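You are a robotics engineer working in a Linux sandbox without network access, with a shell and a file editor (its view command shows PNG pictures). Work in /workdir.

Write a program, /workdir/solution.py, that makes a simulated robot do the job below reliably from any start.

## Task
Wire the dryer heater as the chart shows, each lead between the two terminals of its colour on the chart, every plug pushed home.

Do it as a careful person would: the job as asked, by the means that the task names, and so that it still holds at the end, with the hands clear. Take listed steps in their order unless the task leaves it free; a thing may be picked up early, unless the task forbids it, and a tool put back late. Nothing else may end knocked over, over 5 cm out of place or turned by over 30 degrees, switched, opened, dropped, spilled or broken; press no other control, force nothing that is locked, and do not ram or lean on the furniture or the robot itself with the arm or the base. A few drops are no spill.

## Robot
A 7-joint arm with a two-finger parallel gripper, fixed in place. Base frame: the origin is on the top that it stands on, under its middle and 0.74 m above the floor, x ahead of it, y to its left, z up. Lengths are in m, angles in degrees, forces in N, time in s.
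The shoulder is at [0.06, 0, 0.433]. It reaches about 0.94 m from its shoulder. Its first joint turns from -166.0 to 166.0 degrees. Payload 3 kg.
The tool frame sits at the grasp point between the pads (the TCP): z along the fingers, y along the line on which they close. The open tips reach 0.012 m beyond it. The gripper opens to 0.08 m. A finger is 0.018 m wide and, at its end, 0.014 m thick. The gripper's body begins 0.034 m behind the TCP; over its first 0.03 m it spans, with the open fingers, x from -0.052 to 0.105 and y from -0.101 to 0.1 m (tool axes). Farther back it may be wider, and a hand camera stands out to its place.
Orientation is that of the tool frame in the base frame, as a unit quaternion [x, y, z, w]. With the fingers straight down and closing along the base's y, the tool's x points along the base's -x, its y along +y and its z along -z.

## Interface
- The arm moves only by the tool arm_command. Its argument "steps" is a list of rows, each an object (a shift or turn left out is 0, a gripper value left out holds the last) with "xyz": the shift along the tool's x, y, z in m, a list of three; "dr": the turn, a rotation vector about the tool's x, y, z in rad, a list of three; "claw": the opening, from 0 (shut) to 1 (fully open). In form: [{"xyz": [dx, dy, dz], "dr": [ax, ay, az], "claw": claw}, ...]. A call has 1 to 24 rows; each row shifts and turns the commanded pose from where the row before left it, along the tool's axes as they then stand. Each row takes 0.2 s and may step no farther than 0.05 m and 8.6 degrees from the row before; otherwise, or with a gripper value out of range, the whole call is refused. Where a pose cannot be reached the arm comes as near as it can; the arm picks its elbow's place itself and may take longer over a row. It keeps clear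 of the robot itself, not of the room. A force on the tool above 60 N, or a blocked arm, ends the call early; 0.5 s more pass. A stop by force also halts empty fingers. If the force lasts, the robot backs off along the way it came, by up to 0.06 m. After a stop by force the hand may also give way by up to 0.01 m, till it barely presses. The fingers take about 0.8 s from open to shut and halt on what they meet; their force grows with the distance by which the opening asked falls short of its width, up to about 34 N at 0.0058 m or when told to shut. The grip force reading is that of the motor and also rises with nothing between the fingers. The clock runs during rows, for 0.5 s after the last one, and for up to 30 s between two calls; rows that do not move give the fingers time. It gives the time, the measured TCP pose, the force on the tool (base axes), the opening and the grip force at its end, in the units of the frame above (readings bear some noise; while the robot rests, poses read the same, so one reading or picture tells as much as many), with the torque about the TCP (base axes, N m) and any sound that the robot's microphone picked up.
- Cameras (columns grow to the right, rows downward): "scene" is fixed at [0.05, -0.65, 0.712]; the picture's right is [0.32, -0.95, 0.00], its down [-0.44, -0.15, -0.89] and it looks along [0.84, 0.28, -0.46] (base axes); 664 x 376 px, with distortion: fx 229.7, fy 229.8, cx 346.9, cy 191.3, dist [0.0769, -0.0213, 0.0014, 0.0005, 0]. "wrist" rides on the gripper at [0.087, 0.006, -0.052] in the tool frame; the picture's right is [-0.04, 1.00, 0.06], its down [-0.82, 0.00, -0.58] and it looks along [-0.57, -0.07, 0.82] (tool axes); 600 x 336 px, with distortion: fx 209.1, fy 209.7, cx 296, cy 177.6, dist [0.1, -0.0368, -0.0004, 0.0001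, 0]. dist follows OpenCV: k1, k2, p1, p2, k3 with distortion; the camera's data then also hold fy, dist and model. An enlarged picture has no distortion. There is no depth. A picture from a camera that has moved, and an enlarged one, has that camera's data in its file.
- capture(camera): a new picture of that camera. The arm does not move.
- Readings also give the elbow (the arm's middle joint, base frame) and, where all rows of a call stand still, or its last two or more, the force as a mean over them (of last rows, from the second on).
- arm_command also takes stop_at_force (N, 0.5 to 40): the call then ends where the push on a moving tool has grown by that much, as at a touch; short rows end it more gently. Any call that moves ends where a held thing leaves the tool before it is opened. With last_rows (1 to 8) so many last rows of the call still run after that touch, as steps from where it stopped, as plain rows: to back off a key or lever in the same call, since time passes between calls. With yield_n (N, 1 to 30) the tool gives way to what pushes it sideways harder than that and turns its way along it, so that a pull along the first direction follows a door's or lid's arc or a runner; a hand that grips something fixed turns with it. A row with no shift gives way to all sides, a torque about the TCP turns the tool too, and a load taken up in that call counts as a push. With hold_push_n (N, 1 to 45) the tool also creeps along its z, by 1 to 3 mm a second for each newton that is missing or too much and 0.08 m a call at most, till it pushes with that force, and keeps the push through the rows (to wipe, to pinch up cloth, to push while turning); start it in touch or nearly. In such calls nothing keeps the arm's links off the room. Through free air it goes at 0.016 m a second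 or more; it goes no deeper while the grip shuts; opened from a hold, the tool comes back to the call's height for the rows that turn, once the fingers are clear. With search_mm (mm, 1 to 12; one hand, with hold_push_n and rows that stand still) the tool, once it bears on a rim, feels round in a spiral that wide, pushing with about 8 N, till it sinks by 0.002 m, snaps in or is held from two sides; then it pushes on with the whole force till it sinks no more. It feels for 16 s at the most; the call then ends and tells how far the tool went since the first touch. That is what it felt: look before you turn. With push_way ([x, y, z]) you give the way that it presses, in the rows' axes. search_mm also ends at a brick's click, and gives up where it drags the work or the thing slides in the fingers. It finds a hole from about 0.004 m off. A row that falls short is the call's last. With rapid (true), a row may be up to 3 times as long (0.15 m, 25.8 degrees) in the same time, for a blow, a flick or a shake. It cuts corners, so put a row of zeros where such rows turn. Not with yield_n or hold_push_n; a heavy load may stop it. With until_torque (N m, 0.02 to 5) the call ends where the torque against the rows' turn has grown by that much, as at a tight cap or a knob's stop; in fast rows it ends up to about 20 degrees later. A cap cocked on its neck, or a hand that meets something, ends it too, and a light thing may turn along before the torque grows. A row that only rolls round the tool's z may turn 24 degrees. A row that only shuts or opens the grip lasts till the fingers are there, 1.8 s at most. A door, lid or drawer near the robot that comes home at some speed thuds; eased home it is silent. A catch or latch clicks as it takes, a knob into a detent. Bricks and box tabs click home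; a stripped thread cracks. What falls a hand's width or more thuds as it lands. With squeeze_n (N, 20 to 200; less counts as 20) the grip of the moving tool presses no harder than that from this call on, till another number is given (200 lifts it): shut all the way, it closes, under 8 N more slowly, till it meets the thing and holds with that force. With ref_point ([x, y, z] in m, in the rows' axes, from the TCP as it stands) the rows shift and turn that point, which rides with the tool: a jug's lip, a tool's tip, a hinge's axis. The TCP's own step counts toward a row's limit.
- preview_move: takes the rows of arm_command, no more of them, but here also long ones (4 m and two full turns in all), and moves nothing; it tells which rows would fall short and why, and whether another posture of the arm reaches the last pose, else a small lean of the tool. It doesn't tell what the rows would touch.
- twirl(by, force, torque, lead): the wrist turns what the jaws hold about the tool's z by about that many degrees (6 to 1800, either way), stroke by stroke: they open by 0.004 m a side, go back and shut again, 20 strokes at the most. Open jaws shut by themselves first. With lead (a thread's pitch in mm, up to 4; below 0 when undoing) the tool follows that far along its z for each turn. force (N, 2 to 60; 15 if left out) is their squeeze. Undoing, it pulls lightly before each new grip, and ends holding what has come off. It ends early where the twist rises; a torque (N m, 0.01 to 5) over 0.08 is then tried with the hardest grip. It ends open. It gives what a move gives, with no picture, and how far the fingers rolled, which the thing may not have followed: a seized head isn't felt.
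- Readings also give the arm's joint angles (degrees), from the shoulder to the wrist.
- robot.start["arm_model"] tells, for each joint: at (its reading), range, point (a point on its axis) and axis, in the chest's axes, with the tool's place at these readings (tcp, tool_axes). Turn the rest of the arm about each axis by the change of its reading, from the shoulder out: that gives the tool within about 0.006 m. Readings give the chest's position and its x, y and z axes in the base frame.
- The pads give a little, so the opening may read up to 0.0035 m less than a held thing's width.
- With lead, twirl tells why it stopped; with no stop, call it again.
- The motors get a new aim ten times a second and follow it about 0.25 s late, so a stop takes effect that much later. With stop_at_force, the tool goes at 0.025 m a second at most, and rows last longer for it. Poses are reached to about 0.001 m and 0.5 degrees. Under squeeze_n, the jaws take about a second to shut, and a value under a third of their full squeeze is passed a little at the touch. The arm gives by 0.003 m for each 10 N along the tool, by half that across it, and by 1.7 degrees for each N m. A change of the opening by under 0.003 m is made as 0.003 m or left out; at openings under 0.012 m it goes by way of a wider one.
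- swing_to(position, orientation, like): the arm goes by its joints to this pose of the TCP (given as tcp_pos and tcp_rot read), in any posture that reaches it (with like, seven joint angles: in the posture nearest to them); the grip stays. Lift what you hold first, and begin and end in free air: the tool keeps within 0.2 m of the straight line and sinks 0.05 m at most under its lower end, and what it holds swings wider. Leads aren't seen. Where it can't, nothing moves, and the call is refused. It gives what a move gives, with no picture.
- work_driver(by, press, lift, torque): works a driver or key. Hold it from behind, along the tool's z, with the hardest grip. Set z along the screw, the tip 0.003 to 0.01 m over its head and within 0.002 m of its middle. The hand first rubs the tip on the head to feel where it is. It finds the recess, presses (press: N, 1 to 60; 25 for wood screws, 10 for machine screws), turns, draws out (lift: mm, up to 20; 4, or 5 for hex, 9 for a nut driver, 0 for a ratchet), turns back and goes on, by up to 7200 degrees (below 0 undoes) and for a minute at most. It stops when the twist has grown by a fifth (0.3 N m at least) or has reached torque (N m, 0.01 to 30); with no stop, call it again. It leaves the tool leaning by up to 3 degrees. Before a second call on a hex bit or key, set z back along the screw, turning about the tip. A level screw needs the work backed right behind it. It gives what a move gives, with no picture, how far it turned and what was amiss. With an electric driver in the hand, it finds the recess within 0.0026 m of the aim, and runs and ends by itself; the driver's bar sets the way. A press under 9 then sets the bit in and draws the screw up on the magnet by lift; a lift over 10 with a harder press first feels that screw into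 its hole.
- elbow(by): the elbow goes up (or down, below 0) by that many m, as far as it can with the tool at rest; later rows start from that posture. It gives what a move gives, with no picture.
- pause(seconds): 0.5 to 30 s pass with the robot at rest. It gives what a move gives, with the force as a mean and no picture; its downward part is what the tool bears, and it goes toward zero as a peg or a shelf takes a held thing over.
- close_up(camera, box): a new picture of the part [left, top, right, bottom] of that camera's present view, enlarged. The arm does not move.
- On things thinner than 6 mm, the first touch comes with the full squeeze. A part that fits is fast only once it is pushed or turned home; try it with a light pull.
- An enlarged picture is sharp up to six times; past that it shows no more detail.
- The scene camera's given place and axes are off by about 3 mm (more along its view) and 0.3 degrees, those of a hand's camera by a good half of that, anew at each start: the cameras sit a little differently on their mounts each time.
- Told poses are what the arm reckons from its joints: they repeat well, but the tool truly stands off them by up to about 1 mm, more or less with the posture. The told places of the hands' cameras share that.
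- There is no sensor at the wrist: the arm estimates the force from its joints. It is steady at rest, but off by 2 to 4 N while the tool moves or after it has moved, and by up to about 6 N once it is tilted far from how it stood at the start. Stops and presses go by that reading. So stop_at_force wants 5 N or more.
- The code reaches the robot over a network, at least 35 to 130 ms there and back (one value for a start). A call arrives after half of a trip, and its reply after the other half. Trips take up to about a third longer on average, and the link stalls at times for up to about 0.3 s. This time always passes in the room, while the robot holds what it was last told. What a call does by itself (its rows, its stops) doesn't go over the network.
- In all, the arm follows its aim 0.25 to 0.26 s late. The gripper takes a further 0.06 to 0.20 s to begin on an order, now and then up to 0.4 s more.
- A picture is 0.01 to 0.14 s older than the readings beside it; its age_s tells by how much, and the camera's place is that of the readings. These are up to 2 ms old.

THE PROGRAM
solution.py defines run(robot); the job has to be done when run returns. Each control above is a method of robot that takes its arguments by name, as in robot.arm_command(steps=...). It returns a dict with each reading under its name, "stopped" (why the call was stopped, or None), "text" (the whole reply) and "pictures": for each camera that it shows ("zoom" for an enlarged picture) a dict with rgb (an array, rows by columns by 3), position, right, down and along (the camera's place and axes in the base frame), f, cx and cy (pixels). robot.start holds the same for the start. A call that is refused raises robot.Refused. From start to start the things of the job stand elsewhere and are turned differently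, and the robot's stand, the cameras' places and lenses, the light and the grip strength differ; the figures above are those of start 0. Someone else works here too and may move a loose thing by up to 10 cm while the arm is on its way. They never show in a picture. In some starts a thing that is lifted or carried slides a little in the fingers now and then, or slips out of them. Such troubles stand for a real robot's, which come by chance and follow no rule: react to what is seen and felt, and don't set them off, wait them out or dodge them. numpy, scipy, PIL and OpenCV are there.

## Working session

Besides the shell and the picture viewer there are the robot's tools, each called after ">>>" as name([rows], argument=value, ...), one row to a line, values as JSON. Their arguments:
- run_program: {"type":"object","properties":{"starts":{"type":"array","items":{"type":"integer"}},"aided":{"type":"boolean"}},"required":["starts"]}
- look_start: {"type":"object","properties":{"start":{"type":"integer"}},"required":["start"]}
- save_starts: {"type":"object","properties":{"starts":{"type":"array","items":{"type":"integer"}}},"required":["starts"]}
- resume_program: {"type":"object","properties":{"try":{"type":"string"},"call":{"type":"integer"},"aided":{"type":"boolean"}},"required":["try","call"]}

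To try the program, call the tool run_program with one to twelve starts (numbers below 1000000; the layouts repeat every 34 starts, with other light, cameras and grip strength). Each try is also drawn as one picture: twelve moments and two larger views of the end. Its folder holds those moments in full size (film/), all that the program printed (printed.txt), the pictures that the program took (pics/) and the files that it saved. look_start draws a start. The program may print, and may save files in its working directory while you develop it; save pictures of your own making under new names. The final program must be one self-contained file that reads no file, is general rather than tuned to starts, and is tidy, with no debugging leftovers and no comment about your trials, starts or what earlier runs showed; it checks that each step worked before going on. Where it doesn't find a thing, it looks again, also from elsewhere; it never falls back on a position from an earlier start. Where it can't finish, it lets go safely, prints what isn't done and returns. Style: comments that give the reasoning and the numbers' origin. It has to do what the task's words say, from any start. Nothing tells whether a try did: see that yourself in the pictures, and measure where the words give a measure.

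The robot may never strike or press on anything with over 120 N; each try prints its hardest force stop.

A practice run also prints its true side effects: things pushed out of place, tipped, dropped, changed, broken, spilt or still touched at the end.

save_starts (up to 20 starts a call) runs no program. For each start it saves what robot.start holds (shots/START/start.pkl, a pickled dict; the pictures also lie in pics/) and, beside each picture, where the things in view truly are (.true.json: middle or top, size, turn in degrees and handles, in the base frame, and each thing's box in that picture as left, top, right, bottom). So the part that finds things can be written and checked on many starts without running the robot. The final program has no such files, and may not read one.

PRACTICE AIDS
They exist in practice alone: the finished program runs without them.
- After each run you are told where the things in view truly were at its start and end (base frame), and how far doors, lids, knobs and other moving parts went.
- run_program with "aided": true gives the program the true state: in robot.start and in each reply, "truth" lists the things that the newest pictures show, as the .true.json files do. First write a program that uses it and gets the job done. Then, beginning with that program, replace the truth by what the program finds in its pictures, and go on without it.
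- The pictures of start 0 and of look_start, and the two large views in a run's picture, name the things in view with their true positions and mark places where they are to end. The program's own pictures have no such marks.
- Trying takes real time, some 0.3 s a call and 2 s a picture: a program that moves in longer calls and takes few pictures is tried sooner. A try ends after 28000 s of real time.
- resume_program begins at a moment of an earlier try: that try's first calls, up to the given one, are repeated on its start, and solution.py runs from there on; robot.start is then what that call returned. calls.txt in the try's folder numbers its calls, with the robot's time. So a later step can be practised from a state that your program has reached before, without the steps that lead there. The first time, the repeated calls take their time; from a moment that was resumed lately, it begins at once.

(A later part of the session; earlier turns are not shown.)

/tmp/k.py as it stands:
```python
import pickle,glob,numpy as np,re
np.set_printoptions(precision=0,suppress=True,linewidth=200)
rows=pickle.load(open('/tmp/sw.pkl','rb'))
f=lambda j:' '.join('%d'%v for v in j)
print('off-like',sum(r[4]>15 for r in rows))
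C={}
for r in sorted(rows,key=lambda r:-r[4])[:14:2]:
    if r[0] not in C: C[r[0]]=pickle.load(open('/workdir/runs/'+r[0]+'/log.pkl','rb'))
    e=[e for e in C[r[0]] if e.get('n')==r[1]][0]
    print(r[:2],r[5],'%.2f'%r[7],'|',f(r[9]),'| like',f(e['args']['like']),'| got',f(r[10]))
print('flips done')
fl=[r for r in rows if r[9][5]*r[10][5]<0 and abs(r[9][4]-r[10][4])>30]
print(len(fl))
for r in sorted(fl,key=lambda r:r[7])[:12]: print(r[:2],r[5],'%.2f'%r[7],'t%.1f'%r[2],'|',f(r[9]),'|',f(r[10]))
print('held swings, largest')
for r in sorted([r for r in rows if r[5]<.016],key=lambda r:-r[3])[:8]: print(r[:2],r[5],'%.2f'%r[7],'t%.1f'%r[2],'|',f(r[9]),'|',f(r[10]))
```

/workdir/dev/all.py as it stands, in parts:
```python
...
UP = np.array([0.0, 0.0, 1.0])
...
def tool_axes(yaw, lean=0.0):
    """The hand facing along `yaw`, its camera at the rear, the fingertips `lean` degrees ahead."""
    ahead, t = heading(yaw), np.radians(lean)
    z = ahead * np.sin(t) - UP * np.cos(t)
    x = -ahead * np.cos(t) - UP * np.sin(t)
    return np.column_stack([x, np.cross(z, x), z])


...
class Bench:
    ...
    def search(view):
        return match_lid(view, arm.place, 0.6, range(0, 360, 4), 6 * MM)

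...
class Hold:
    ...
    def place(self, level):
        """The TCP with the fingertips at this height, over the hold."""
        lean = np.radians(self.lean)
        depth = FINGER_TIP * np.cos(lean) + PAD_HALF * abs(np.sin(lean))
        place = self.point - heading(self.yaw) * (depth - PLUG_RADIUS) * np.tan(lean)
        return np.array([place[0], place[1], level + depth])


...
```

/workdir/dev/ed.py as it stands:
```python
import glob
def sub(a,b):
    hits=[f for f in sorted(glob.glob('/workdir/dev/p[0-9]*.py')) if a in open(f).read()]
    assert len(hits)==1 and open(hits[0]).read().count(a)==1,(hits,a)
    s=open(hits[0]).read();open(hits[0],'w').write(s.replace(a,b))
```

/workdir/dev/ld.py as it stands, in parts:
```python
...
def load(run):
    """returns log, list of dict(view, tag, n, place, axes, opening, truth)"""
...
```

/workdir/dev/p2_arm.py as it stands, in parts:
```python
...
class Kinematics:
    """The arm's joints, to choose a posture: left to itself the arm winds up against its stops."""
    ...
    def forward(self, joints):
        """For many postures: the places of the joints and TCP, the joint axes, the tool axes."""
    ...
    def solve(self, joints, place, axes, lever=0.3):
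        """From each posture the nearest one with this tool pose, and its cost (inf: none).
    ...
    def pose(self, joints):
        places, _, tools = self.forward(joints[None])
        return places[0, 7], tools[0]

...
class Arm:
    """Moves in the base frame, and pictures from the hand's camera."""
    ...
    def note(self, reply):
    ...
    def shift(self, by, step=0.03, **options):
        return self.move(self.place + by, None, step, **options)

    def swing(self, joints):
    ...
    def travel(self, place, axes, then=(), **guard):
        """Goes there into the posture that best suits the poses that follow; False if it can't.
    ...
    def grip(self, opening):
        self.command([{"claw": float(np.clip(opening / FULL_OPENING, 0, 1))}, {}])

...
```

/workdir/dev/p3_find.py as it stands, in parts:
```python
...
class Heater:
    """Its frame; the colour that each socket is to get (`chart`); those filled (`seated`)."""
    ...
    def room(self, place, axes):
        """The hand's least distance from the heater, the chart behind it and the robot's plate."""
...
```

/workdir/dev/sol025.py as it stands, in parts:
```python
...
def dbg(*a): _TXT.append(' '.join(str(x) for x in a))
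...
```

```bash
cd /workdir; python3 - <<'EOF'
import pickle,numpy as np
s=pickle.load(open(f'/workdir/runs/030_start116/log.pkl','rb'))[0]['reply']
d={k:s[k] for k in ('arm_model','chest position','tcp_rot')}
open('/tmp/exp.py','w').write(f'''

def run(robot):
    arm = Arm.__new__(Arm); arm.robot = robot; arm.heard = set(); arm.note(robot.start)
    K = arm.kinematics = Kinematics({d!r})
    f = lambda j: ' '.join('%d' % v for v in j)
    arm.shift(UP * 0.04)
    def go(a, b):
        pa, pb = K.pose(a)[0], K.pose(b)[0]
        for t in np.linspace(0, 1, 11)[1:]:
            (j,), _ = K.solve((a + t * (b - a))[None], pa + t * (pb - pa), np.eye(3), 0)
            ok = arm.swing(j)
            print(ok, f(j), '|', f(arm.joints), '| tilt %.0f' % np.degrees(np.arccos(-K.pose(j)[1][2, 2])), arm.stopped or '')
            if arm.stopped: return
    a = arm.joints
    (b,), _ = K.solve(np.array([[4, 37, -6, 128, 3, 14, 84.]]), np.array([0.58, 0.0, 0.125]), tool_axes(-87))
    go(a, b)
    arm.grip(0.08)
    arm.shift(UP * 0.03)
    print('free')
    go(arm.joints, b if abs(arm.joints - b).max() > 20 else a)
''')
EOF
dev/mk /tmp/exp.py
```

```text
(no output)
```

>>> resume_program(try="030_start116", call=298)

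```text
start 116: the program ran to its end; ended at 444 s after 23 calls; force stops 0; side effects: dh red lead b was dropped, not set down; picture: runs/034_start116/film.png
truly, at the start (base frame, m): yellow lead middle [0.668, 0.193, -0.001]; yellow plug middle [0.707, 0.098, 0.002], turned -173.0 degrees; yellow plug middle [0.651, 0.091, 0.002], turned -173.0 degrees; black lead middle [0.61, 0.049, -0.001]; black plug middle [0.664, -0.039, 0.002], turned -164.0 degrees; black plug middle [0.61, -0.055, 0.002], turned -164.0 degrees; red lead middle [0.442, 0.039, 0.0]; red plug middle [0.513, -0.036, 0.002], turned -152.0 degrees; red plug middle [0.464, -0.06, 0.002], turned -154.0 degrees; blue lead middle [0.367, 0.062, 0.0]; blue plug middle [0.367, -0.036, 0.002], turned 160.0 degrees; blue plug middle [0.313, -0.03, 0.002], turned 165.0 degrees
truly, at the end (base frame, m): yellow lead middle [0.668, 0.193, -0.001]; yellow plug middle [0.707, 0.098, 0.003], turned -173.0 degrees; yellow plug middle [0.65, 0.091, 0.003], turned -174.0 degrees; black lead middle [0.693, 0.069, 0.001]; black plug middle [0.78, -0.001, 0.003], turned -156.0 degrees; black plug middle [0.626, -0.043, 0.003], turned 156.0 degrees; red lead middle [0.587, 0.04, 0.019]; red plug middle [0.634, -0.067, 0.042], turned -177.0 degrees; blue lead middle [0.528, 0.076, 0.0]; blue plug middle [0.461, 0.005, 0.003], turned 118.0 degrees; blue plug middle [0.426, 0.043, 0.003], turned 121.0 degrees; wiring chart middle [0.42, -0.35, 0.134], turned 165.0 degrees
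True -7 37 30 127 124 -26 81 | -7 37 30 127 124 -26 81 | tilt 5 
True -4 34 28 131 112 -22 81 | -4 34 28 131 111 -22 82 | tilt 9 
True -3 32 25 135 99 -17 81 | -1 31 23 135 101 -16 80 | tilt 12 
True -2 29 21 138 86 -12 82 | -4 30 23 138 87 -13 81 | tilt 14 
True -1 28 16 140 73 -5 82 | -1 28 16 140 73 -5 82 | tilt 14 
True -1 27 12 140 59 0 82 | 0 27 11 140 60 1 82 | tilt 14 
True 0 26 7 139 45 6 83 | 0 27 7 139 47 6 81 | tilt 12 
True 0 27 3 137 31 11 83 | 1 27 2 137 32 11 82 | tilt 9 
True 1 28 0 134 17 15 83 | 2 28 0 134 18 15 83 | tilt 5 
True 3 29 -3 131 4 19 83 | 4 29 -3 131 5 19 83 | tilt 0 
free
True 3 24 -1 135 18 18 83 | 3 24 -1 135 18 19 82 | tilt 6 
True 1 23 2 138 31 14 83 | 1 23 2 138 32 14 82 | tilt 10 
True 0 23 6 141 45 8 82 | 0 23 7 141 44 8 83 | tilt 13 
True 0 23 11 142 59 2 82 | 0 23 10 142 59 2 82 | tilt 15 
True 0 25 16 142 73 -4 82 | -1 25 17 141 75 -4 79 | tilt 15 
True -1 27 20 139 87 -10 82 | -3 27 22 140 84 -11 84 | tilt 15 
True -2 30 24 136 100 -16 81 | -1 29 24 136 100 -16 81 | tilt 13 
True -4 33 28 131 112 -22 81 | -3 33 27 132 112 -21 81 | tilt 10 
True -7 36 30 127 124 -26 81 | -6 36 30 127 125 -25 81 | tilt 6 
True -10 39 32 123 136 -29 81 | -9 39 32 123 136 -29 81 | tilt 0 
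real 31 cpu 0
```

```bash
cd /workdir; python3 - <<'EOF'
t=open('/tmp/exp.py').read()
t=t.replace("    arm.shift(UP * 0.04)\n","").replace("0.125]","0.0784]").replace("np.linspace(0, 1, 11)","np.linspace(0, 1, n + 1)").replace("def go(a, b):","def go(a, b, n):")
t=t[:t.index("    go(a, b)\n")]+"    go(a, b, 8); go(arm.joints, a, 8); go(arm.joints, b, 4)\n"
open('/tmp/exp.py','w').write(t)
EOF
dev/mk /tmp/exp.py; tail -5 /tmp/exp.py
```

```text
            print(ok, f(j), '|', f(arm.joints), '| tilt %.0f' % np.degrees(np.arccos(-K.pose(j)[1][2, 2])), arm.stopped or '')
            if arm.stopped: return
    a = arm.joints
    (b,), _ = K.solve(np.array([[4, 37, -6, 128, 3, 14, 84.]]), np.array([0.58, 0.0, 0.0784]), tool_axes(-87))
    go(a, b, 8); go(arm.joints, a, 8); go(arm.joints, b, 4)
```

>>> resume_program(try="030_start116", call=298)

```text
start 116: the program ran to its end; ended at 444 s after 20 calls; force stops 0; side effects: dh red lead b is still touched; picture: runs/035_start116/film.png
truly, at the start (base frame, m): yellow lead middle [0.668, 0.193, -0.001]; yellow plug middle [0.707, 0.098, 0.002], turned -173.0 degrees; yellow plug middle [0.651, 0.091, 0.002], turned -173.0 degrees; black lead middle [0.61, 0.049, -0.001]; black plug middle [0.664, -0.039, 0.002], turned -164.0 degrees; black plug middle [0.61, -0.055, 0.002], turned -164.0 degrees; red lead middle [0.442, 0.039, 0.0]; red plug middle [0.513, -0.036, 0.002], turned -152.0 degrees; red plug middle [0.464, -0.06, 0.002], turned -154.0 degrees; blue lead middle [0.367, 0.062, 0.0]; blue plug middle [0.367, -0.036, 0.002], turned 160.0 degrees; blue plug middle [0.313, -0.03, 0.002], turned 165.0 degrees
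truly, at the end (base frame, m): yellow lead middle [0.668, 0.193, -0.001]; yellow plug middle [0.707, 0.098, 0.003], turned -173.0 degrees; yellow plug middle [0.65, 0.091, 0.003], turned -174.0 degrees; black lead middle [0.693, 0.069, 0.001]; black plug middle [0.78, -0.001, 0.003], turned -156.0 degrees; black plug middle [0.626, -0.043, 0.003], turned 156.0 degrees; red lead middle [0.598, 0.053, 0.034]; red plug middle [0.634, -0.067, 0.042], turned -177.0 degrees; red plug middle [0.58, -0.005, 0.072], turned -159.0 degrees; blue lead middle [0.528, 0.076, 0.001]; blue plug middle [0.461, 0.006, 0.003], turned 119.0 degrees; blue plug middle [0.426, 0.043, 0.003], turned 122.0 degrees; wiring chart middle [0.42, -0.35, 0.134], turned 165.0 degrees
True -2 41 25 125 118 -22 84 | -1 41 24 125 119 -21 84 | tilt 5 
True 0 39 22 130 103 -17 84 | 0 39 22 129 105 -17 82 | tilt 9 
True 0 37 18 134 87 -12 84 | -1 37 20 133 87 -13 83 | tilt 10 
True 0 35 14 136 71 -5 84 | 0 35 15 136 72 -6 83 | tilt 11 
True 0 34 9 136 54 0 83 | 0 34 9 136 56 0 82 | tilt 11 
True 0 34 5 134 37 6 83 | 1 34 5 134 39 6 82 | tilt 9 
True 1 35 1 132 21 10 83 | 2 35 1 131 22 11 82 | tilt 5 
solution.py:1660: RuntimeWarning: invalid value encountered in arccos
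  print(ok, f(j), '|', f(arm.joints), '| tilt %.0f' % np.degrees(np.arccos(-K.pose(j)[1][2, 2])), arm.stopped or '')
True 2 36 -2 128 4 14 83 | 3 36 -2 128 5 14 83 | tilt nan 
True 1 35 1 132 21 10 83 | 2 35 0 132 22 10 82 | tilt 5 
True 1 34 5 134 37 5 83 | 1 34 5 134 38 5 83 | tilt 9 
True 0 34 9 136 54 0 83 | 1 34 9 136 55 0 82 | tilt 11 
True 0 35 14 136 71 -6 84 | 0 35 14 136 72 -6 83 | tilt 11 
True 0 37 18 134 87 -12 84 | -1 37 20 134 85 -13 86 | tilt 10 
True 0 39 22 130 103 -17 84 | 0 39 22 130 104 -17 83 | tilt 9 
True -2 41 25 125 118 -22 84 | -2 42 25 125 118 -22 84 | tilt 5 
True -4 44 27 121 132 -25 84 | -5 44 27 121 131 -26 85 | tilt 0 
True -1 39 23 130 102 -18 85 | 0 39 22 130 102 -17 84 | tilt 8 
True 0 35 14 136 70 -6 84 | 0 35 14 136 71 -6 83 | tilt 11 
True 0 34 5 134 37 6 84 | 1 34 4 134 39 6 82 | tilt 9 
True 2 36 -2 128 4 14 83 | 2 36 -1 128 4 14 83 | tilt nan 
real 43 cpu 0
```

```bash
cd /workdir/dev; python3 - <<'EOF'
from ed import sub
sub('''            # Where the wrist bends over to its other side, the tool has to tilt with the forearm.
            flips = start[5] * goal[5] < 0 and abs(goal - start)[4] > 45
            (middle,), _ = self.solve(middle[None], wanted, upright.as_matrix() @ tools[1],
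                                      0 if flips else 0.3)
''','''            (middle,), _ = self.solve(middle[None], wanted, upright.as_matrix() @ tools[1])
''')
sub('''    def stages(self, start, goal, most, depth=3):
        """Postures up to `goal`, `most` degrees apart, between which the tool goes straight."""
''','''    def flip(self, start, goal):
        """Postures up to `goal` that bend the wrist over to its other side.

        Midway the tool is in line with the forearm, so it tilts by some 15 degrees. It rises by
        the 0.03 m by which that lowers the hand's body.
        """
        parts = np.linspace(0, 1, 7)[1:, None]
        first, last = self.forward(np.array([start, goal]))[0][:, 7]
        places = first + parts * (last - first) + UP * 0.03 * np.sin(np.pi * parts)
        return list(self.solve(start + parts * (goal - start), places, np.eye(3), lever=0)[0])

    def stages(self, start, goal, most, depth=3):
        """Postures up to `goal`, `most` degrees apart, between which the tool goes straight."""
        if min(start[5], goal[5]) < -8 and abs(goal - start)[4] > 90:
            dbg('FLIP')
            return self.flip(start, goal)
''')
EOF
cd ..; python3 - <<'EOF'
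import pickle,numpy as np
ds=[]
for r in (116,134):
    s=pickle.load(open(f'/workdir/runs/030_start{r}/log.pkl','rb'))[0]['reply']
    ds.append({k:s[k] for k in ('arm_model','chest position','tcp_rot')})
open('/tmp/exp.py','w').write(f'''

def run(robot):
    arm = Arm.__new__(Arm); arm.robot = robot; arm.heard = set(); arm.note(robot.start)
    d = np.linalg.norm(arm.place[:2] - np.array([[0.4501, 0.0929], [0.2471, 0.3084]]), axis=1)
    assert d.min() < 0.005, arm.place
    k = d.argmin()
    K = arm.kinematics = Kinematics({ds!r}[k])
    goal, yaw = [([0.5806, -0.0343, 0.0784], -87), ([0.4914, 0.4823, 0.0737], -38)][k]
    p, a = arm.place, arm.axes
    print(arm.travel(np.array(goal), tool_axes(yaw), stop_at_force=12), arm.joints, arm.stopped)
    print(arm.travel(p, a, stop_at_force=12), arm.joints, arm.stopped)
''')
EOF
dev/mk /tmp/exp.py
```

```text
(no output)
```

>>> resume_program(try="030_start116", call=298)

```text
start 116: the program ran to its end; ended at 447 s after 29 calls; force stops 0; side effects: dh red lead b is still touched; picture: runs/036_start116/film.png
truly, at the start (base frame, m): yellow lead middle [0.668, 0.193, -0.001]; yellow plug middle [0.707, 0.098, 0.002], turned -173.0 degrees; yellow plug middle [0.651, 0.091, 0.002], turned -173.0 degrees; black lead middle [0.61, 0.049, -0.001]; black plug middle [0.664, -0.039, 0.002], turned -164.0 degrees; black plug middle [0.61, -0.055, 0.002], turned -164.0 degrees; red lead middle [0.442, 0.039, 0.0]; red plug middle [0.513, -0.036, 0.002], turned -152.0 degrees; red plug middle [0.464, -0.06, 0.002], turned -154.0 degrees; blue lead middle [0.367, 0.062, 0.0]; blue plug middle [0.367, -0.036, 0.002], turned 160.0 degrees; blue plug middle [0.313, -0.03, 0.002], turned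 165.0 degrees
truly, at the end (base frame, m): yellow lead middle [0.668, 0.193, -0.001]; yellow plug middle [0.707, 0.098, 0.003], turned -173.0 degrees; yellow plug middle [0.65, 0.091, 0.003], turned -174.0 degrees; black lead middle [0.693, 0.069, 0.001]; black plug middle [0.78, -0.001, 0.003], turned -156.0 degrees; black plug middle [0.626, -0.043, 0.003], turned 156.0 degrees; red lead middle [0.548, 0.037, 0.029]; red plug middle [0.634, -0.067, 0.042], turned -177.0 degrees; red plug middle [0.446, 0.095, 0.072], turned 67.0 degrees; blue lead middle [0.526, 0.076, 0.003]; blue plug middle [0.459, 0.005, 0.003], turned 118.0 degrees; blue plug middle [0.425, 0.043, 0.003], turned 122.0 degrees; wiring chart middle [0.42, -0.35, 0.134], turned 165.0 degrees
True [ -3.   37.   -0.5 128.3   1.4  14.8  82.2] None
True [   6.1   29.4    1.5  148.8  -27.9    2.2 -119.2] None
real 49 cpu 0
```

>>> resume_program(try="030_start134", call=371)

```text
start 134: the program ran to its end; ended at 568 s after 20 calls; force stops 0; side effects: dh black lead a is still touched; picture: runs/037_start134/film.png
truly, at the start (base frame, m): yellow lead middle [0.402, 0.526, -0.006]; yellow plug middle [0.503, 0.533, -0.002], turned -102.0 degrees; yellow plug middle [0.491, 0.478, -0.002], turned -102.0 degrees; black lead middle [0.357, 0.535, -0.004]; black plug middle [0.409, 0.447, -0.002], turned -162.0 degrees; black plug middle [0.36, 0.436, -0.002], turned -161.0 degrees; red lead middle [0.262, 0.366, -0.006]; red plug middle [0.364, 0.356, -0.002], turned -112.0 degrees; red plug middle [0.343, 0.304, -0.002], turned -112.0 degrees; blue lead middle [0.165, 0.245, -0.006]; blue plug middle [0.266, 0.26, -0.002], turned -97.0 degrees; blue plug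 middle [0.259, 0.205, -0.002], turned -97.0 degrees; wiring chart middle [0.743, 0.257, 0.126], turned -122.0 degrees
truly, at the end (base frame, m): yellow lead middle [0.402, 0.526, -0.006]; yellow plug middle [0.503, 0.533, -0.002], turned -102.0 degrees; yellow plug middle [0.491, 0.478, -0.002], turned -102.0 degrees; black lead middle [0.317, 0.372, 0.045]; black plug middle [0.242, 0.307, 0.068], turned 102.0 degrees; black plug middle [0.414, 0.33, 0.035], turned -128.0 degrees; red lead middle [0.413, 0.473, 0.017]; red plug middle [0.466, 0.396, 0.035], turned -129.0 degrees; red plug middle [0.496, 0.434, 0.035], turned -128.0 degrees; blue lead middle [0.293, 0.331, 0.015]; blue plug middle [0.393, 0.304, 0.034], turned -128.0 degrees; blue plug middle [0.341, 0.238, 0.035], turned -129.0 degrees
True [ 63.   51.9 -15.1  98.9  23.1  32.4  71.5] None
True [ 58.9  36.4  11.7 133.7 128.2 -12.6  99.9] None
real 42 cpu 1
```

```bash
cd /workdir; for r in runs/03[67]_*; do dev/rg $r 0 100; done
```

```text
travel [ 0.5806 -0.0343 0.0784] -87 [ -4. 37. 0. 128. -0. 15. 83.] 0.0
FLIP
#1 swing 0 419.2 [0.4715 0.071 0.0935] [1.2 -0.2 0.7] 0.0109 [-2 38 25 128 114 -22 83]
#2 swing 0 420.6 [0.4934 0.0504 0.1047] [0.3 -0.3 0.2] 0.0109 [0 33 20 135 93 -15 84]
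#3 swing 0 421.9 [0.5149 0.0295 0.1082] [1.7 0.6 0.7] 0.0109 [-2 30 16 139 71 -6 82]
#5 arm_c 3 423.8 [0.5372 0.0078 0.1045] [1.3 0.9 0.8] 0.0109 [1 30 5 137 55 4 76]
#7 arm_c 3 425.9 [0.5582 -0.0131 0.0931] [-0.1 -0.8 1.5] 0.0109 [5 33 -3 133 39 12 71]
#8 swing 0 427.4 [0.5585 -0.0133 0.093] [0.3 -0.9 0.9] 0.0109 [-9 33 7 135 13 9 90]
#10 arm_c 3 429.4 [0.5802 -0.0346 0.0783] [1.2 -0.6 -0.8] 0.0109 [-3 37 0 128 1 14 82]
travel [0.4499 0.093 0.079 ] 155 [ 9. 29. 1. 150. -16. 2. -129.] 0.0
#12 arm_c 4 431.2 [0.5641 -0.0174 0.0784] [1.4 -1.6 0.7] 0.0109 [-7 35 3 131 -8 13 60]
#14 arm_c 4 432.8 [0.5473 -0.0015 0.0783] [1.3 -2.9 -0.2] 0.0109 [-9 34 6 134 -19 11 41]
#15 swing 0 434.3 [0.5472 -0.0015 0.0785] [2.0 -0.5 0.9] 0.0109 [3 34 -2 134 6 11 22]
#17 arm_c 4 436.0 [0.531 0.0135 0.0786] [1.1 -0.7 0.5] 0.0109 [-1 33 1 137 -5 9 2]
#19 arm_c 4 437.7 [0.5154 0.0296 0.0782] [1.0 -0.1 -0.5] 0.0109 [-4 32 4 139 -17 8 -16]
#20 swing 0 439.0 [0.5154 0.0297 0.0781] [-0.1 0.6 -0.1] 0.0109 [4 32 0 140 0 7 -30]
#22 arm_c 4 440.6 [0.4982 0.0452 0.0788] [1.8 -1.9 0.4] 0.0109 [1 31 2 143 -11 6 -48]
#24 arm_c 4 442.2 [0.4828 0.0618 0.0788] [2.2 0.5 -0.5] 0.0109 [0 30 4 144 -25 5 -66]
#25 swing 0 443.6 [0.483 0.0614 0.0793] [1.7 0.0 0.1] 0.0109 [7 30 0 145 0 4 -86]
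#27 arm_c 4 445.2 [0.4661 0.0766 0.0785] [1.2 -1.2 -0.1] 0.0109 [7 29 0 147 -13 2 -103]
#29 arm_c 4 446.9 [0.4496 0.0934 0.0789] [1.3 -0.1 0.3] 0.0109 [6 29 1 148 -27 2 -119]
travel [0.4914 0.4823 0.0737] -38 [ 58. 51. -10. 99. 15. 31. 77.] 0.0
FLIP
#1 swing 0 543.0 [0.2875 0.3373 0.0877] [-1.9 2.5 2.4] 0.0106 [61 34 7 133 119 -8 86]
#2 swing 0 544.2 [0.3278 0.3665 0.0996] [-2.5 2.1 1.1] 0.0106 [58 32 5 133 97 -2 86]
#3 swing 0 545.5 [0.3684 0.3955 0.1033] [-1.6 2.9 2.4] 0.0106 [57 32 1 131 77 7 83]
#4 swing 0 546.8 [0.4094 0.4244 0.0993] [-3.1 2.0 3.6] 0.0106 [56 36 -3 123 55 18 82]
#6 arm_c 3 549.4 [0.4505 0.4532 0.0885] [-1.8 4.0 2.0] 0.0106 [59 43 -10 111 37 27 77]
#8 arm_c 3 552.1 [0.4911 0.4824 0.0734] [-1.1 1.6 2.3] 0.0106 [63 51 -15 98 23 32 71]
travel [0.2465 0.3083 0.0733] -161 [ 59. 37. 11. 133. 132. -13. 96.] 2.0
FLIP
#10 arm_c 3 554.8 [0.4507 0.4537 0.0893] [0.6 3.9 2.0] 0.0106 [59 43 -9 112 37 26 78]
#12 arm_c 3 557.5 [0.4099 0.4239 0.0991] [0.0 2.0 2.2] 0.0106 [55 36 -2 124 54 16 83]
#14 arm_c 3 560.2 [0.3688 0.3953 0.1035] [-0.2 4.2 2.5] 0.0106 [53 32 5 131 74 5 86]
#16 arm_c 3 563.1 [0.3281 0.3664 0.0987] [-1.0 3.7 3.3] 0.0106 [54 32 9 132 100 -4 82]
#18 arm_c 3 565.8 [0.2872 0.3368 0.0884] [0.3 3.6 2.9] 0.0106 [61 33 7 133 117 -8 89]
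#20 arm_c 3 568.4 [0.2468 0.3092 0.0739] [-0.4 2.2 3.6] 0.0106 [58 36 11 133 128 -12 99]
```

```bash
cd /workdir; grep -n "def room" -A22 dev/p3_find.py; cat > dev/t_flip.py <<'EOF'
exec(open('/workdir/dev/ld.py').read())
import re
res=[]
for r in sys.argv[1:]:
    L=pickle.load(open(r+'/log.pkl','rb'));K=Kinematics(L[0]['reply'])
    h=Heater(*[e['value'] for e in L if e.get('name')=='h'][-1]);last=None
    for l in open(r+'/dbg.txt'):
        m=re.search(r'#(\d+) (\w+) .*\] (0\.\d+) (\[[-\d, ]+\])',l)
        if m: last=np.array(eval(m[4]),float);n=m[1];op=m[3]
        if l.startswith('travel') and last is not None:
            g=np.array(re.findall(r'\[([^\]]*)\]',l)[1].split(),float)
            if min(last[5],g[5])<-8 and abs(g-last)[4]>90:
                st=[last]+K.stages(last,g,100)
                J=np.vstack([np.linspace(a,b,5) for a,b in zip(st,st[1:])]);P,_,T=K.forward(J)
                rooms=[h.room(p,t) for p,t in zip(P[:,7],T)]
                res.append((round(min(rooms),3),round(min(rooms[0],rooms[-1]),3),r[5:],n,op,int(np.degrees(np.arccos(np.clip(-T[:,2,2],-1,1))).max()),P[[0,-1],7,2].round(2),round(P[:,3,2].min(),2)))
print(len(res))
for x in sorted(res,key=lambda x:x[0])[:10]: print(*x)
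print(max(x[5] for x in res),min(x[7] for x in res))
EOF
python3 dev/t_flip.py runs/02[459]_* runs/030_*
```

```text
61:    def room(self, place, axes):
62-        """The hand's least distance from the heater, the chart behind it and the robot's plate."""
63-        hand = place + HAND @ axes.T
64-        local = self.local(hand)
65-        # The hand comes from above, so it cannot get under anything either.
66-        gaps = [box_gap(local, [x, y, (-1, z[1])]) for x, y, z in self.solids()]
67-        return min(*gaps, 0.085 - local[:, 1].max(), box_gap(hand, [*PLATE[:2], (-1, 1)]))
68-
69-
70-def lid_cues(rgb):
71-    """Brightness and yellowness, as logarithms, so that light and colour cast only shift them."""
72-    log = np.log(smooth(rgb, 0.6) + 12)
73-    return log[..., 0] + log[..., 1], log[..., 1] - log[..., 2]
74-
75-
76-def lid_pattern(cell):
77-    """The heater's lid (336 x 72 mm): grey, with a lettered white strip and a yellow plate."""
78-    lid = np.full((72, 336, 3), 135, np.float32)
79-    lid[1:30] = 215
80-    lid[41:66, 224:319] = 190, 170, 65
81-    for middle, half in zip(BLOCK_X / MM + 168, (20, 30, 16, 35)):
82-        lid[20:29, int(middle - half):int(middle + half)] = 140
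83-    for middle in SOCKET_X / MM + 168:
39
0.004 0.021 030_start116 511 0.0799 25 [0.12 0.31] 0.67
0.01 0.027 024_start14 204 0.08 24 [0.12 0.31] 0.68
0.014 0.014 029_start31 422 0.08 34 [0.12 0.41] 0.66
0.017 0.017 029_start31 385 0.0102 9 [0.08 0.07] 0.62
0.021 0.021 025_start16 290 0.0105 11 [0.07 0.07] 0.59
0.021 0.021 030_start121 531 0.08 29 [0.3  0.12] 0.69
0.025 0.057 030_start116 161 0.0796 27 [0.3  0.13] 0.58
0.028 0.028 030_start121 340 0.0101 10 [0.08 0.08] 0.62
0.028 0.028 030_start134 373 0.0106 14 [0.08 0.07] 0.56
0.029 0.029 030_start134 543 0.0106 15 [0.07 0.08] 0.57
40 0.56
```

```bash
cd /workdir; sed -e 's/rooms=\[h.room(p,t) for p,t in zip(P\[:,7\],T)\]/rooms=[min(box_gap(h.local(p+HAND@t.T),[x,y,(-1,z[1])]) for x,y,z in h.solids()) for p,t in zip(P[:,7],T)]/' dev/t_flip.py > /tmp/k.py; python3 /tmp/k.py runs/030_start116 runs/024_start14 runs/029_start31 | head -5; dev/mk; dev/final /tmp/f.py
```

```text
10
0.021 0.021 030_start116 511 0.0799 25 [0.12 0.31] 0.67
0.027 0.027 024_start14 204 0.08 24 [0.12 0.31] 0.68
0.036 0.036 029_start31 385 0.0102 9 [0.08 0.07] 0.62
0.038 0.038 030_start116 298 0.0109 13 [0.08 0.08] 0.61
1622 lines
```

>>> run_program(starts=[48,82,66,74,65,62,38,50,47,37,77,67])

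```text
start 48: the program ran to its end; ended at 1133 s after 793 calls; force stops 0; side effects: none; picture: runs/038_start48/film.png
truly, at the start (base frame, m): yellow lead middle [0.668, 0.193, -0.001]; yellow plug middle [0.707, 0.098, 0.002], turned -173.0 degrees; yellow plug middle [0.651, 0.091, 0.002], turned -173.0 degrees; black lead middle [0.61, 0.048, -0.001]; black plug middle [0.664, -0.04, 0.002], turned -164.0 degrees; black plug middle [0.61, -0.055, 0.002], turned -164.0 degrees; red lead middle [0.442, 0.039, 0.0]; red plug middle [0.513, -0.037, 0.002], turned -152.0 degrees; red plug middle [0.464, -0.06, 0.002], turned -154.0 degrees; blue lead middle [0.366, 0.062, 0.0]; blue plug middle [0.367, -0.036, 0.002], turned 162.0 degrees; blue plug middle [0.313, -0.03, 0.002], turned 166.0 degrees
truly, at the end (base frame, m): yellow lead middle [0.502, -0.012, 0.036]; yellow plug middle [0.405, -0.077, 0.042], turned -179.0 degrees; yellow plug middle [0.546, -0.071, 0.042], turned -177.0 degrees; black lead middle [0.545, -0.022, 0.041]; black plug middle [0.67, -0.066, 0.042], turned -176.0 degrees; black plug middle [0.493, -0.074, 0.042], turned 3.0 degrees; red lead middle [0.595, 0.023, 0.022]; red plug middle [0.634, -0.067, 0.042], turned -177.0 degrees; red plug middle [0.582, -0.07, 0.041], turned -176.0 degrees; blue lead middle [0.409, 0.018, 0.02]; blue plug middle [0.457, -0.076, 0.042], turned -177.0 degrees; blue plug middle [0.369, -0.08, 0.042], turned -177.0 degrees; wiring chart middle [0.42, -0.35, 0.134], turned 165.0 degrees
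All eight plugs are home.
rounds 16
real 1055 cpu 57

start 82: the program ran to its end; ended at 1342 s after 973 calls; force stops 0; side effects: none; picture: runs/038_start82/film.png
truly, at the start (base frame, m): yellow lead middle [0.668, 0.193, -0.001]; yellow plug middle [0.707, 0.098, 0.002], turned -173.0 degrees; yellow plug middle [0.651, 0.091, 0.002], turned -173.0 degrees; black lead middle [0.61, 0.049, -0.001]; black plug middle [0.664, -0.039, 0.002], turned -164.0 degrees; black plug middle [0.61, -0.055, 0.002], turned -164.0 degrees; red lead middle [0.442, 0.039, 0.0]; red plug middle [0.513, -0.036, 0.002], turned -152.0 degrees; red plug middle [0.464, -0.06, 0.002], turned -154.0 degrees; blue lead middle [0.367, 0.062, 0.0]; blue plug middle [0.367, -0.036, 0.002], turned 161.0 degrees; blue plug middle [0.313, -0.03, 0.002], turned 165.0 degrees
truly, at the end (base frame, m): yellow lead middle [0.468, 0.008, 0.037]; yellow plug middle [0.405, -0.077, 0.042], turned -177.0 degrees; yellow plug middle [0.545, -0.07, 0.042], turned -177.0 degrees; black lead middle [0.578, 0.018, 0.021]; black plug middle [0.67, -0.065, 0.042], turned -177.0 degrees; black plug middle [0.493, -0.073, 0.042], turned -178.0 degrees; red lead middle [0.59, -0.06, 0.072]; red plug middle [0.634, -0.067, 0.042], turned -177.0 degrees; red plug middle [0.582, -0.069, 0.042], turned 3.0 degrees; blue lead middle [0.429, 0.014, 0.032]; blue plug middle [0.457, -0.075, 0.042], turned 3.0 degrees; blue plug middle [0.369, -0.078, 0.042], turned -177.0 degrees; wiring chart middle [0.42, -0.35, 0.134], turned 165.0 degrees
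All eight plugs are home.
rounds 19
real 1220 cpu 79

start 66: the program ran to its end; ended at 1090 s after 720 calls; force stops 0; side effects: none; picture: runs/038_start66/film.png
truly, at the start (base frame, m): yellow lead middle [0.402, 0.526, -0.006]; yellow plug middle [0.503, 0.533, -0.002], turned -102.0 degrees; yellow plug middle [0.491, 0.478, -0.002], turned -102.0 degrees; black lead middle [0.356, 0.535, -0.004]; black plug middle [0.409, 0.447, -0.002], turned -162.0 degrees; black plug middle [0.36, 0.436, -0.002], turned -161.0 degrees; red lead middle [0.262, 0.366, -0.006]; red plug middle [0.364, 0.356, -0.002], turned -112.0 degrees; red plug middle [0.343, 0.304, -0.002], turned -112.0 degrees; blue lead middle [0.165, 0.245, -0.006]; blue plug middle [0.266, 0.26, -0.002], turned -97.0 degrees; blue plug middle [0.259, 0.205, -0.002], turned -97.0 degrees; wiring chart middle [0.743, 0.257, 0.126], turned -122.0 degrees
truly, at the end (base frame, m): yellow lead middle [0.34, 0.377, 0.023]; yellow plug middle [0.362, 0.265, 0.035], turned -129.0 degrees; yellow plug middle [0.445, 0.369, 0.035], turned 52.0 degrees; black lead middle [0.436, 0.446, 0.032]; black plug middle [0.414, 0.331, 0.035], turned -129.0 degrees; black plug middle [0.517, 0.462, 0.035], turned 52.0 degrees; red lead middle [0.407, 0.463, 0.012]; red plug middle [0.465, 0.397, 0.034], turned -129.0 degrees; red plug middle [0.496, 0.434, 0.034], turned -128.0 degrees; blue lead middle [0.293, 0.331, 0.015]; blue plug middle [0.393, 0.304, 0.034], turned -128.0 degrees; blue plug middle [0.341, 0.239, 0.034], turned -128.0 degrees
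All eight plugs are home.
rounds 15
real 920 cpu 50

start 74: the program ran to its end; ended at 668 s after 497 calls; force stops 0; side effects: none; picture: runs/038_start74/film.png
truly, at the start (base frame, m): yellow lead middle [0.222, -0.1, -0.002]; yellow plug middle [0.217, 0.002, 0.001], turned -13.0 degrees; yellow plug middle [0.271, -0.011, 0.001], turned -13.0 degrees; black lead middle [0.422, -0.011, -0.002]; black plug middle [0.339, 0.048, 0.001], turned 39.0 degrees; black plug middle [0.383, 0.083, 0.001], turned 38.0 degrees; red lead middle [0.484, -0.059, -0.001]; red plug middle [0.475, 0.042, 0.001], turned -8.0 degrees; red plug middle [0.53, 0.032, 0.001], turned -13.0 degrees; blue lead middle [0.666, -0.015, -0.002]; blue plug middle [0.648, 0.085, 0.001], turned -6.0 degrees; blue plug middle [0.704, 0.08, 0.001], turned -6.0 degrees; wiring chart middle [0.329, 0.354, 0.131], turned 12.0 degrees
truly, at the end (base frame, m): yellow lead middle [0.518, 0.064, 0.028]; yellow plug middle [0.566, 0.156, 0.039], turned 12.0 degrees; yellow plug middle [0.434, 0.127, 0.039], turned 13.0 degrees; black lead middle [0.418, 0.034, 0.018]; black plug middle [0.316, 0.101, 0.039], turned 13.0 degrees; black plug middle [0.482, 0.138, 0.039], turned 12.0 degrees; red lead middle [0.398, 0.022, 0.019]; red plug middle [0.35, 0.108, 0.039], turned 12.0 degrees; red plug middle [0.4, 0.119, 0.039], turned 13.0 degrees; blue lead middle [0.579, 0.061, 0.019]; blue plug middle [0.517, 0.144, 0.039], turned 13.0 degrees; blue plug middle [0.6, 0.163, 0.039], turned 12.0 degrees; wiring chart middle [0.329, 0.354, 0.131], turned 12.0 degrees
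All eight plugs are home.
rounds 9
real 543 cpu 34

start 65: the program ran to its end; ended at 894 s after 613 calls; force stops 0; side effects: none; picture: runs/038_start65/film.png
truly, at the start (base frame, m): yellow lead middle [0.075, 0.254, -0.004]; yellow plug middle [0.028, 0.344, -0.001], turned 11.0 degrees; yellow plug middle [0.083, 0.355, -0.001], turned 11.0 degrees; black lead middle [0.392, 0.357, -0.003]; black plug middle [0.29, 0.364, -0.001], turned 70.0 degrees; black plug middle [0.31, 0.415, 0.0], turned 71.0 degrees; red lead middle [0.417, 0.396, -0.003]; red plug middle [0.379, 0.485, -0.001], turned 1.0 degrees; red plug middle [0.436, 0.501, -0.001], turned 3.0 degrees; blue lead middle [0.521, 0.515, -0.004]; blue plug middle [0.458, 0.595, -0.001], turned 22.0 degrees; blue plug middle [0.51, 0.616, -0.001], turned 22.0 degrees
truly, at the end (base frame, m): yellow lead middle [0.397, 0.427, 0.021]; yellow plug middle [0.288, 0.459, 0.036], turned 38.0 degrees; yellow plug middle [0.392, 0.541, 0.036], turned 38.0 degrees; black lead middle [0.303, 0.371, 0.028]; black plug middle [0.197, 0.385, 0.036], turned -141.0 degrees; black plug middle [0.327, 0.489, 0.036], turned -142.0 degrees; red lead middle [0.287, 0.351, 0.032]; red plug middle [0.223, 0.407, 0.036], turned 38.0 degrees; red plug middle [0.262, 0.437, 0.036], turned 38.0 degrees; blue lead middle [0.444, 0.46, 0.017]; blue plug middle [0.354, 0.51, 0.036], turned 38.0 degrees; blue plug middle [0.419, 0.561, 0.036], turned 39.0 degrees; wiring chart middle [0.214, 0.753, 0.117], turned 31.0 degrees
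All eight plugs are home.
rounds 15
real 799 cpu 57

start 62: the program ran to its end; ended at 1086 s after 760 calls; force stops 0; side effects: none; picture: runs/038_start62/film.png
truly, at the start (base frame, m): yellow lead middle [0.53, 0.599, -0.002]; yellow plug middle [0.593, 0.518, 0.002], turned -158.0 degrees; yellow plug middle [0.541, 0.497, 0.002], turned -158.0 degrees; black lead middle [0.342, 0.454, -0.002]; black plug middle [0.44, 0.416, 0.002], turned -127.0 degrees; black plug middle [0.403, 0.373, 0.002], turned -124.0 degrees; red lead middle [0.254, 0.461, 0.0]; red plug middle [0.355, 0.425, 0.002], turned -121.0 degrees; red plug middle [0.31, 0.379, 0.002], turned -126.0 degrees; blue lead middle [0.143, 0.266, -0.002]; blue plug middle [0.242, 0.237, 0.002], turned -122.0 degrees; blue plug middle [0.212, 0.189, 0.002], turned -122.0 degrees
truly, at the end (base frame, m): yellow lead middle [0.338, 0.366, 0.029]; yellow plug middle [0.335, 0.265, 0.04], turned -141.0 degrees; yellow plug middle [0.442, 0.35, 0.04], turned -141.0 degrees; black lead middle [0.442, 0.413, 0.039]; black plug middle [0.536, 0.426, 0.04], turned -142.0 degrees; black plug middle [0.403, 0.318, 0.04], turned -142.0 degrees; red lead middle [0.429, 0.463, 0.019]; red plug middle [0.509, 0.404, 0.04], turned -141.0 degrees; red plug middle [0.469, 0.372, 0.04], turned -141.0 degrees; blue lead middle [0.281, 0.343, 0.02]; blue plug middle [0.375, 0.296, 0.04], turned -141.0 degrees; blue plug middle [0.308, 0.242, 0.04], turned -141.0 degrees; wiring chart middle [0.534, 0.094, 0.126], turned -130.0 degrees
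All eight plugs are home.
rounds 15
real 891 cpu 49

start 38: the program ran to its end; ended at 1021 s after 681 calls; force stops 0; side effects: none; picture: runs/038_start38/film.png
truly, at the start (base frame, m): yellow lead middle [0.39, -0.014, 0.0]; yellow plug middle [0.335, 0.072, 0.003], turned 17.0 degrees; yellow plug middle [0.389, 0.088, 0.003], turned 17.0 degrees; black lead middle [0.47, -0.01, 0.0]; black plug middle [0.468, 0.092, 0.003], turned -14.0 degrees; black plug middle [0.521, 0.079, 0.003], turned -18.0 degrees; red lead middle [0.551, 0.022, 0.0]; red plug middle [0.567, 0.123, 0.003], turned -25.0 degrees; red plug middle [0.618, 0.099, 0.003], turned -25.0 degrees; blue lead middle [0.768, -0.031, 0.0]; blue plug middle [0.699, 0.045, 0.003], turned 26.0 degrees; blue plug middle [0.749, 0.07, 0.003], turned 26.0 degrees; wiring chart middle [0.452, 0.42, 0.14], turned 14.0 degrees
truly, at the end (base frame, m): yellow lead middle [0.58, 0.092, 0.033]; yellow plug middle [0.635, 0.172, 0.041], turned 7.0 degrees; yellow plug middle [0.502, 0.153, 0.041], turned 7.0 degrees; black lead middle [0.497, 0.075, 0.046]; black plug middle [0.384, 0.139, 0.041], turned -172.0 degrees; black plug middle [0.552, 0.161, 0.041], turned 8.0 degrees; red lead middle [0.455, 0.052, 0.021]; red plug middle [0.418, 0.144, 0.041], turned 7.0 degrees; red plug middle [0.468, 0.149, 0.041], turned 7.0 degrees; blue lead middle [0.605, 0.081, 0.04]; blue plug middle [0.586, 0.165, 0.041], turned 7.0 degrees; blue plug middle [0.669, 0.176, 0.041], turned 6.0 degrees; wiring chart middle [0.452, 0.42, 0.14], turned 14.0 degrees
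All eight plugs are home.
rounds 15
real 943 cpu 50

start 50: the program ran to its end; ended at 713 s after 488 calls; force stops 0; side effects: none; picture: runs/038_start50/film.png
truly, at the start (base frame, m): yellow lead middle [0.244, 0.228, -0.003]; yellow plug middle [0.16, 0.286, 0.0], turned 39.0 degrees; yellow plug middle [0.203, 0.322, 0.0], turned 39.0 degrees; black lead middle [0.338, 0.294, -0.003]; black plug middle [0.253, 0.351, 0.0], turned 40.0 degrees; black plug middle [0.296, 0.387, 0.0], turned 40.0 degrees; red lead middle [0.445, 0.386, -0.003]; red plug middle [0.376, 0.461, 0.0], turned 27.0 degrees; red plug middle [0.426, 0.486, 0.0], turned 27.0 degrees; blue lead middle [0.556, 0.521, -0.003]; blue plug middle [0.455, 0.541, 0.0], turned 63.0 degrees; blue plug middle [0.481, 0.591, 0.0], turned 63.0 degrees
truly, at the end (base frame, m): yellow lead middle [0.386, 0.415, 0.022]; yellow plug middle [0.272, 0.425, 0.038], turned 49.0 degrees; yellow plug middle [0.362, 0.528, 0.039], turned 49.0 degrees; black lead middle [0.315, 0.341, 0.018]; black plug middle [0.192, 0.334, 0.038], turned 49.0 degrees; black plug middle [0.305, 0.463, 0.038], turned 48.0 degrees; red lead middle [0.297, 0.316, 0.022]; red plug middle [0.249, 0.398, 0.038], turned 48.0 degrees; red plug middle [0.215, 0.36, 0.039], turned 49.0 degrees; blue lead middle [0.428, 0.459, 0.018]; blue plug middle [0.329, 0.49, 0.038], turned 49.0 degrees; blue plug middle [0.385, 0.554, 0.038], turned 49.0 degrees; wiring chart middle [0.068, 0.572, 0.127], turned 60.0 degrees
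All eight plugs are home.
rounds 10
real 623 cpu 37

start 47: the program ran to its end; ended at 915 s after 621 calls; force stops 0; side effects: none; picture: runs/038_start47/film.png
truly, at the start (base frame, m): yellow lead middle [0.339, -0.004, 0.001]; yellow plug middle [0.281, 0.079, 0.004], turned 20.0 degrees; yellow plug middle [0.333, 0.096, 0.004], turned 20.0 degrees; black lead middle [0.333, 0.108, 0.001]; black plug middle [0.351, 0.208, 0.004], turned -26.0 degrees; black plug middle [0.401, 0.183, 0.004], turned -26.0 degrees; red lead middle [0.535, 0.11, 0.001]; red plug middle [0.469, 0.187, 0.004], turned 24.0 degrees; red plug middle [0.52, 0.21, 0.004], turned 24.0 degrees; blue lead middle [0.651, 0.078, 0.001]; blue plug middle [0.679, 0.176, 0.004], turned -32.0 degrees; blue plug middle [0.726, 0.146, 0.004], turned -32.0 degrees
truly, at the end (base frame, m): yellow lead middle [0.536, 0.17, 0.028]; yellow plug middle [0.588, 0.254, 0.04], turned 8.0 degrees; yellow plug middle [0.46, 0.238, 0.04], turned 8.0 degrees; black lead middle [0.437, 0.147, 0.021]; black plug middle [0.346, 0.224, 0.04], turned 8.0 degrees; black plug middle [0.507, 0.244, 0.04], turned 7.0 degrees; red lead middle [0.414, 0.137, 0.022]; red plug middle [0.379, 0.228, 0.04], turned 7.0 degrees; red plug middle [0.427, 0.234, 0.04], turned 7.0 degrees; blue lead middle [0.592, 0.16, 0.02]; blue plug middle [0.541, 0.248, 0.04], turned 7.0 degrees; blue plug middle [0.621, 0.258, 0.04], turned 7.0 degrees; wiring chart middle [0.5, 0.551, 0.128], turned 9.0 degrees
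All eight plugs are home.
rounds 12
real 790 cpu 44

start 37: the program ran to its end; ended at 943 s after 585 calls; force stops 0; side effects: none; picture: runs/038_start37/film.png
truly, at the start (base frame, m): yellow lead middle [0.378, -0.053, 0.001]; yellow plug middle [0.336, 0.039, 0.004], turned 9.0 degrees; yellow plug middle [0.391, 0.048, 0.004], turned 9.0 degrees; black lead middle [0.493, -0.063, 0.001]; black plug middle [0.434, 0.02, 0.004], turned 19.0 degrees; black plug middle [0.487, 0.038, 0.004], turned 19.0 degrees; red lead middle [0.606, -0.088, 0.002]; red plug middle [0.585, 0.011, 0.004], turned -3.0 degrees; red plug middle [0.64, 0.007, 0.004], turned -4.0 degrees; blue lead middle [0.586, -0.009, 0.001]; blue plug middle [0.568, 0.091, 0.004], turned -6.0 degrees; blue plug middle [0.624, 0.085, 0.004], turned -6.0 degrees
truly, at the end (base frame, m): yellow lead middle [0.558, 0.026, 0.031]; yellow plug middle [0.618, 0.108, 0.04], turned 8.0 degrees; yellow plug middle [0.489, 0.09, 0.04], turned 9.0 degrees; black lead middle [0.468, -0.004, 0.024]; black plug middle [0.374, 0.072, 0.04], turned 9.0 degrees; black plug middle [0.537, 0.096, 0.04], turned 8.0 degrees; red lead middle [0.441, -0.008, 0.022]; red plug middle [0.455, 0.084, 0.04], turned 8.0 degrees; red plug middle [0.407, 0.077, 0.04], turned 9.0 degrees; blue lead middle [0.586, 0.018, 0.037]; blue plug middle [0.57, 0.101, 0.04], turned 9.0 degrees; blue plug middle [0.652, 0.113, 0.04], turned 8.0 degrees; wiring chart middle [0.602, 0.374, 0.138], turned -1.0 degrees
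All eight plugs are home.
rounds 13
real 770 cpu 47

start 77: the program ran to its end; ended at 1033 s after 731 calls; force stops 0; side effects: none; picture: runs/038_start77/film.png
truly, at the start (base frame, m): yellow lead middle [0.206, -0.025, -0.002]; yellow plug middle [0.167, 0.067, 0.0], turned 7.0 degrees; yellow plug middle [0.217, 0.077, 0.001], turned 7.0 degrees; black lead middle [0.235, -0.013, -0.002]; black plug middle [0.277, 0.085, 0.0], turned -36.0 degrees; black plug middle [0.318, 0.041, 0.0], turned -38.0 degrees; red lead middle [0.54, -0.037, -0.001]; red plug middle [0.495, 0.054, 0.0], turned 6.0 degrees; red plug middle [0.55, 0.06, 0.0], turned 6.0 degrees; blue lead middle [0.537, -0.114, -0.003]; blue plug middle [0.508, -0.016, 0.0], turned 1.0 degrees; blue plug middle [0.564, -0.015, 0.0], turned 1.0 degrees; wiring chart middle [0.359, 0.399, 0.125], turned 18.0 degrees
truly, at the end (base frame, m): yellow lead middle [0.484, 0.035, 0.019]; yellow plug middle [0.413, 0.126, 0.038], turned 1.0 degrees; yellow plug middle [0.55, 0.128, 0.038], turned 1.0 degrees; black lead middle [0.38, 0.038, 0.025]; black plug middle [0.464, 0.127, 0.038], turned -179.0 degrees; black plug middle [0.293, 0.124, 0.038], turned -178.0 degrees; red lead middle [0.36, 0.032, 0.018]; red plug middle [0.327, 0.125, 0.038], turned 1.0 degrees; red plug middle [0.378, 0.124, 0.038], turned 1.0 degrees; blue lead middle [0.544, 0.032, 0.018]; blue plug middle [0.499, 0.127, 0.038], turned 1.0 degrees; blue plug middle [0.585, 0.128, 0.038], turned 1.0 degrees; wiring chart middle [0.359, 0.399, 0.125], turned 18.0 degrees
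All eight plugs are home.
rounds 15
real 882 cpu 53

start 67: the program ran to its end; ended at 2048 s after 1610 calls; force stops 3, the hardest at 72 N; side effects: dh blue lead a is still touched; dh blue lead b is still touched; dh yellow lead is still touched; picture: runs/038_start67/film.png
truly, at the start (base frame, m): yellow lead middle [0.175, -0.253, -0.007]; yellow plug middle [0.185, -0.151, -0.004], turned -21.0 degrees; yellow plug middle [0.237, -0.172, -0.004], turned -21.0 degrees; black lead middle [0.337, -0.241, -0.007]; black plug middle [0.302, -0.144, -0.004], turned 4.0 degrees; black plug middle [0.358, -0.14, -0.004], turned 4.0 degrees; red lead middle [0.479, -0.255, -0.005]; red plug middle [0.482, -0.155, -0.004], turned -17.0 degrees; red plug middle [0.535, -0.171, -0.004], turned -17.0 degrees; blue lead middle [0.426, -0.332, -0.007]; blue plug middle [0.458, -0.234, -0.004], turned -34.0 degrees; blue plug middle [0.504, -0.265, -0.004], turned -34.0 degrees
truly, at the end (base frame, m): yellow lead middle [0.482, -0.15, 0.045]; yellow plug middle [0.394, -0.112, 0.034], turned -14.0 degrees; yellow plug middle [0.527, -0.145, 0.034], turned 165.0 degrees; black lead middle [0.381, -0.15, 0.04]; black plug middle [0.278, -0.081, 0.034], turned -13.0 degrees; black plug middle [0.444, -0.123, 0.034], turned -14.0 degrees; red lead middle [0.384, -0.139, 0.044]; red plug middle [0.361, -0.102, 0.034], turned -14.0 degrees; red plug middle [0.312, -0.09, 0.034], turned -13.0 degrees; blue lead middle [0.496, -0.235, 0.015]; blue plug middle [0.477, -0.132, 0.035], turned -17.0 degrees; blue plug middle [0.562, -0.153, 0.035], turned -13.0 degrees; wiring chart middle [0.599, 0.128, 0.127], turned -6.0 degrees
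Terminals [] are not wired: a cord is caught on a finger
The hand is not clear of the work: a cord is caught on a finger
rounds 34
real 1974 cpu 163
```

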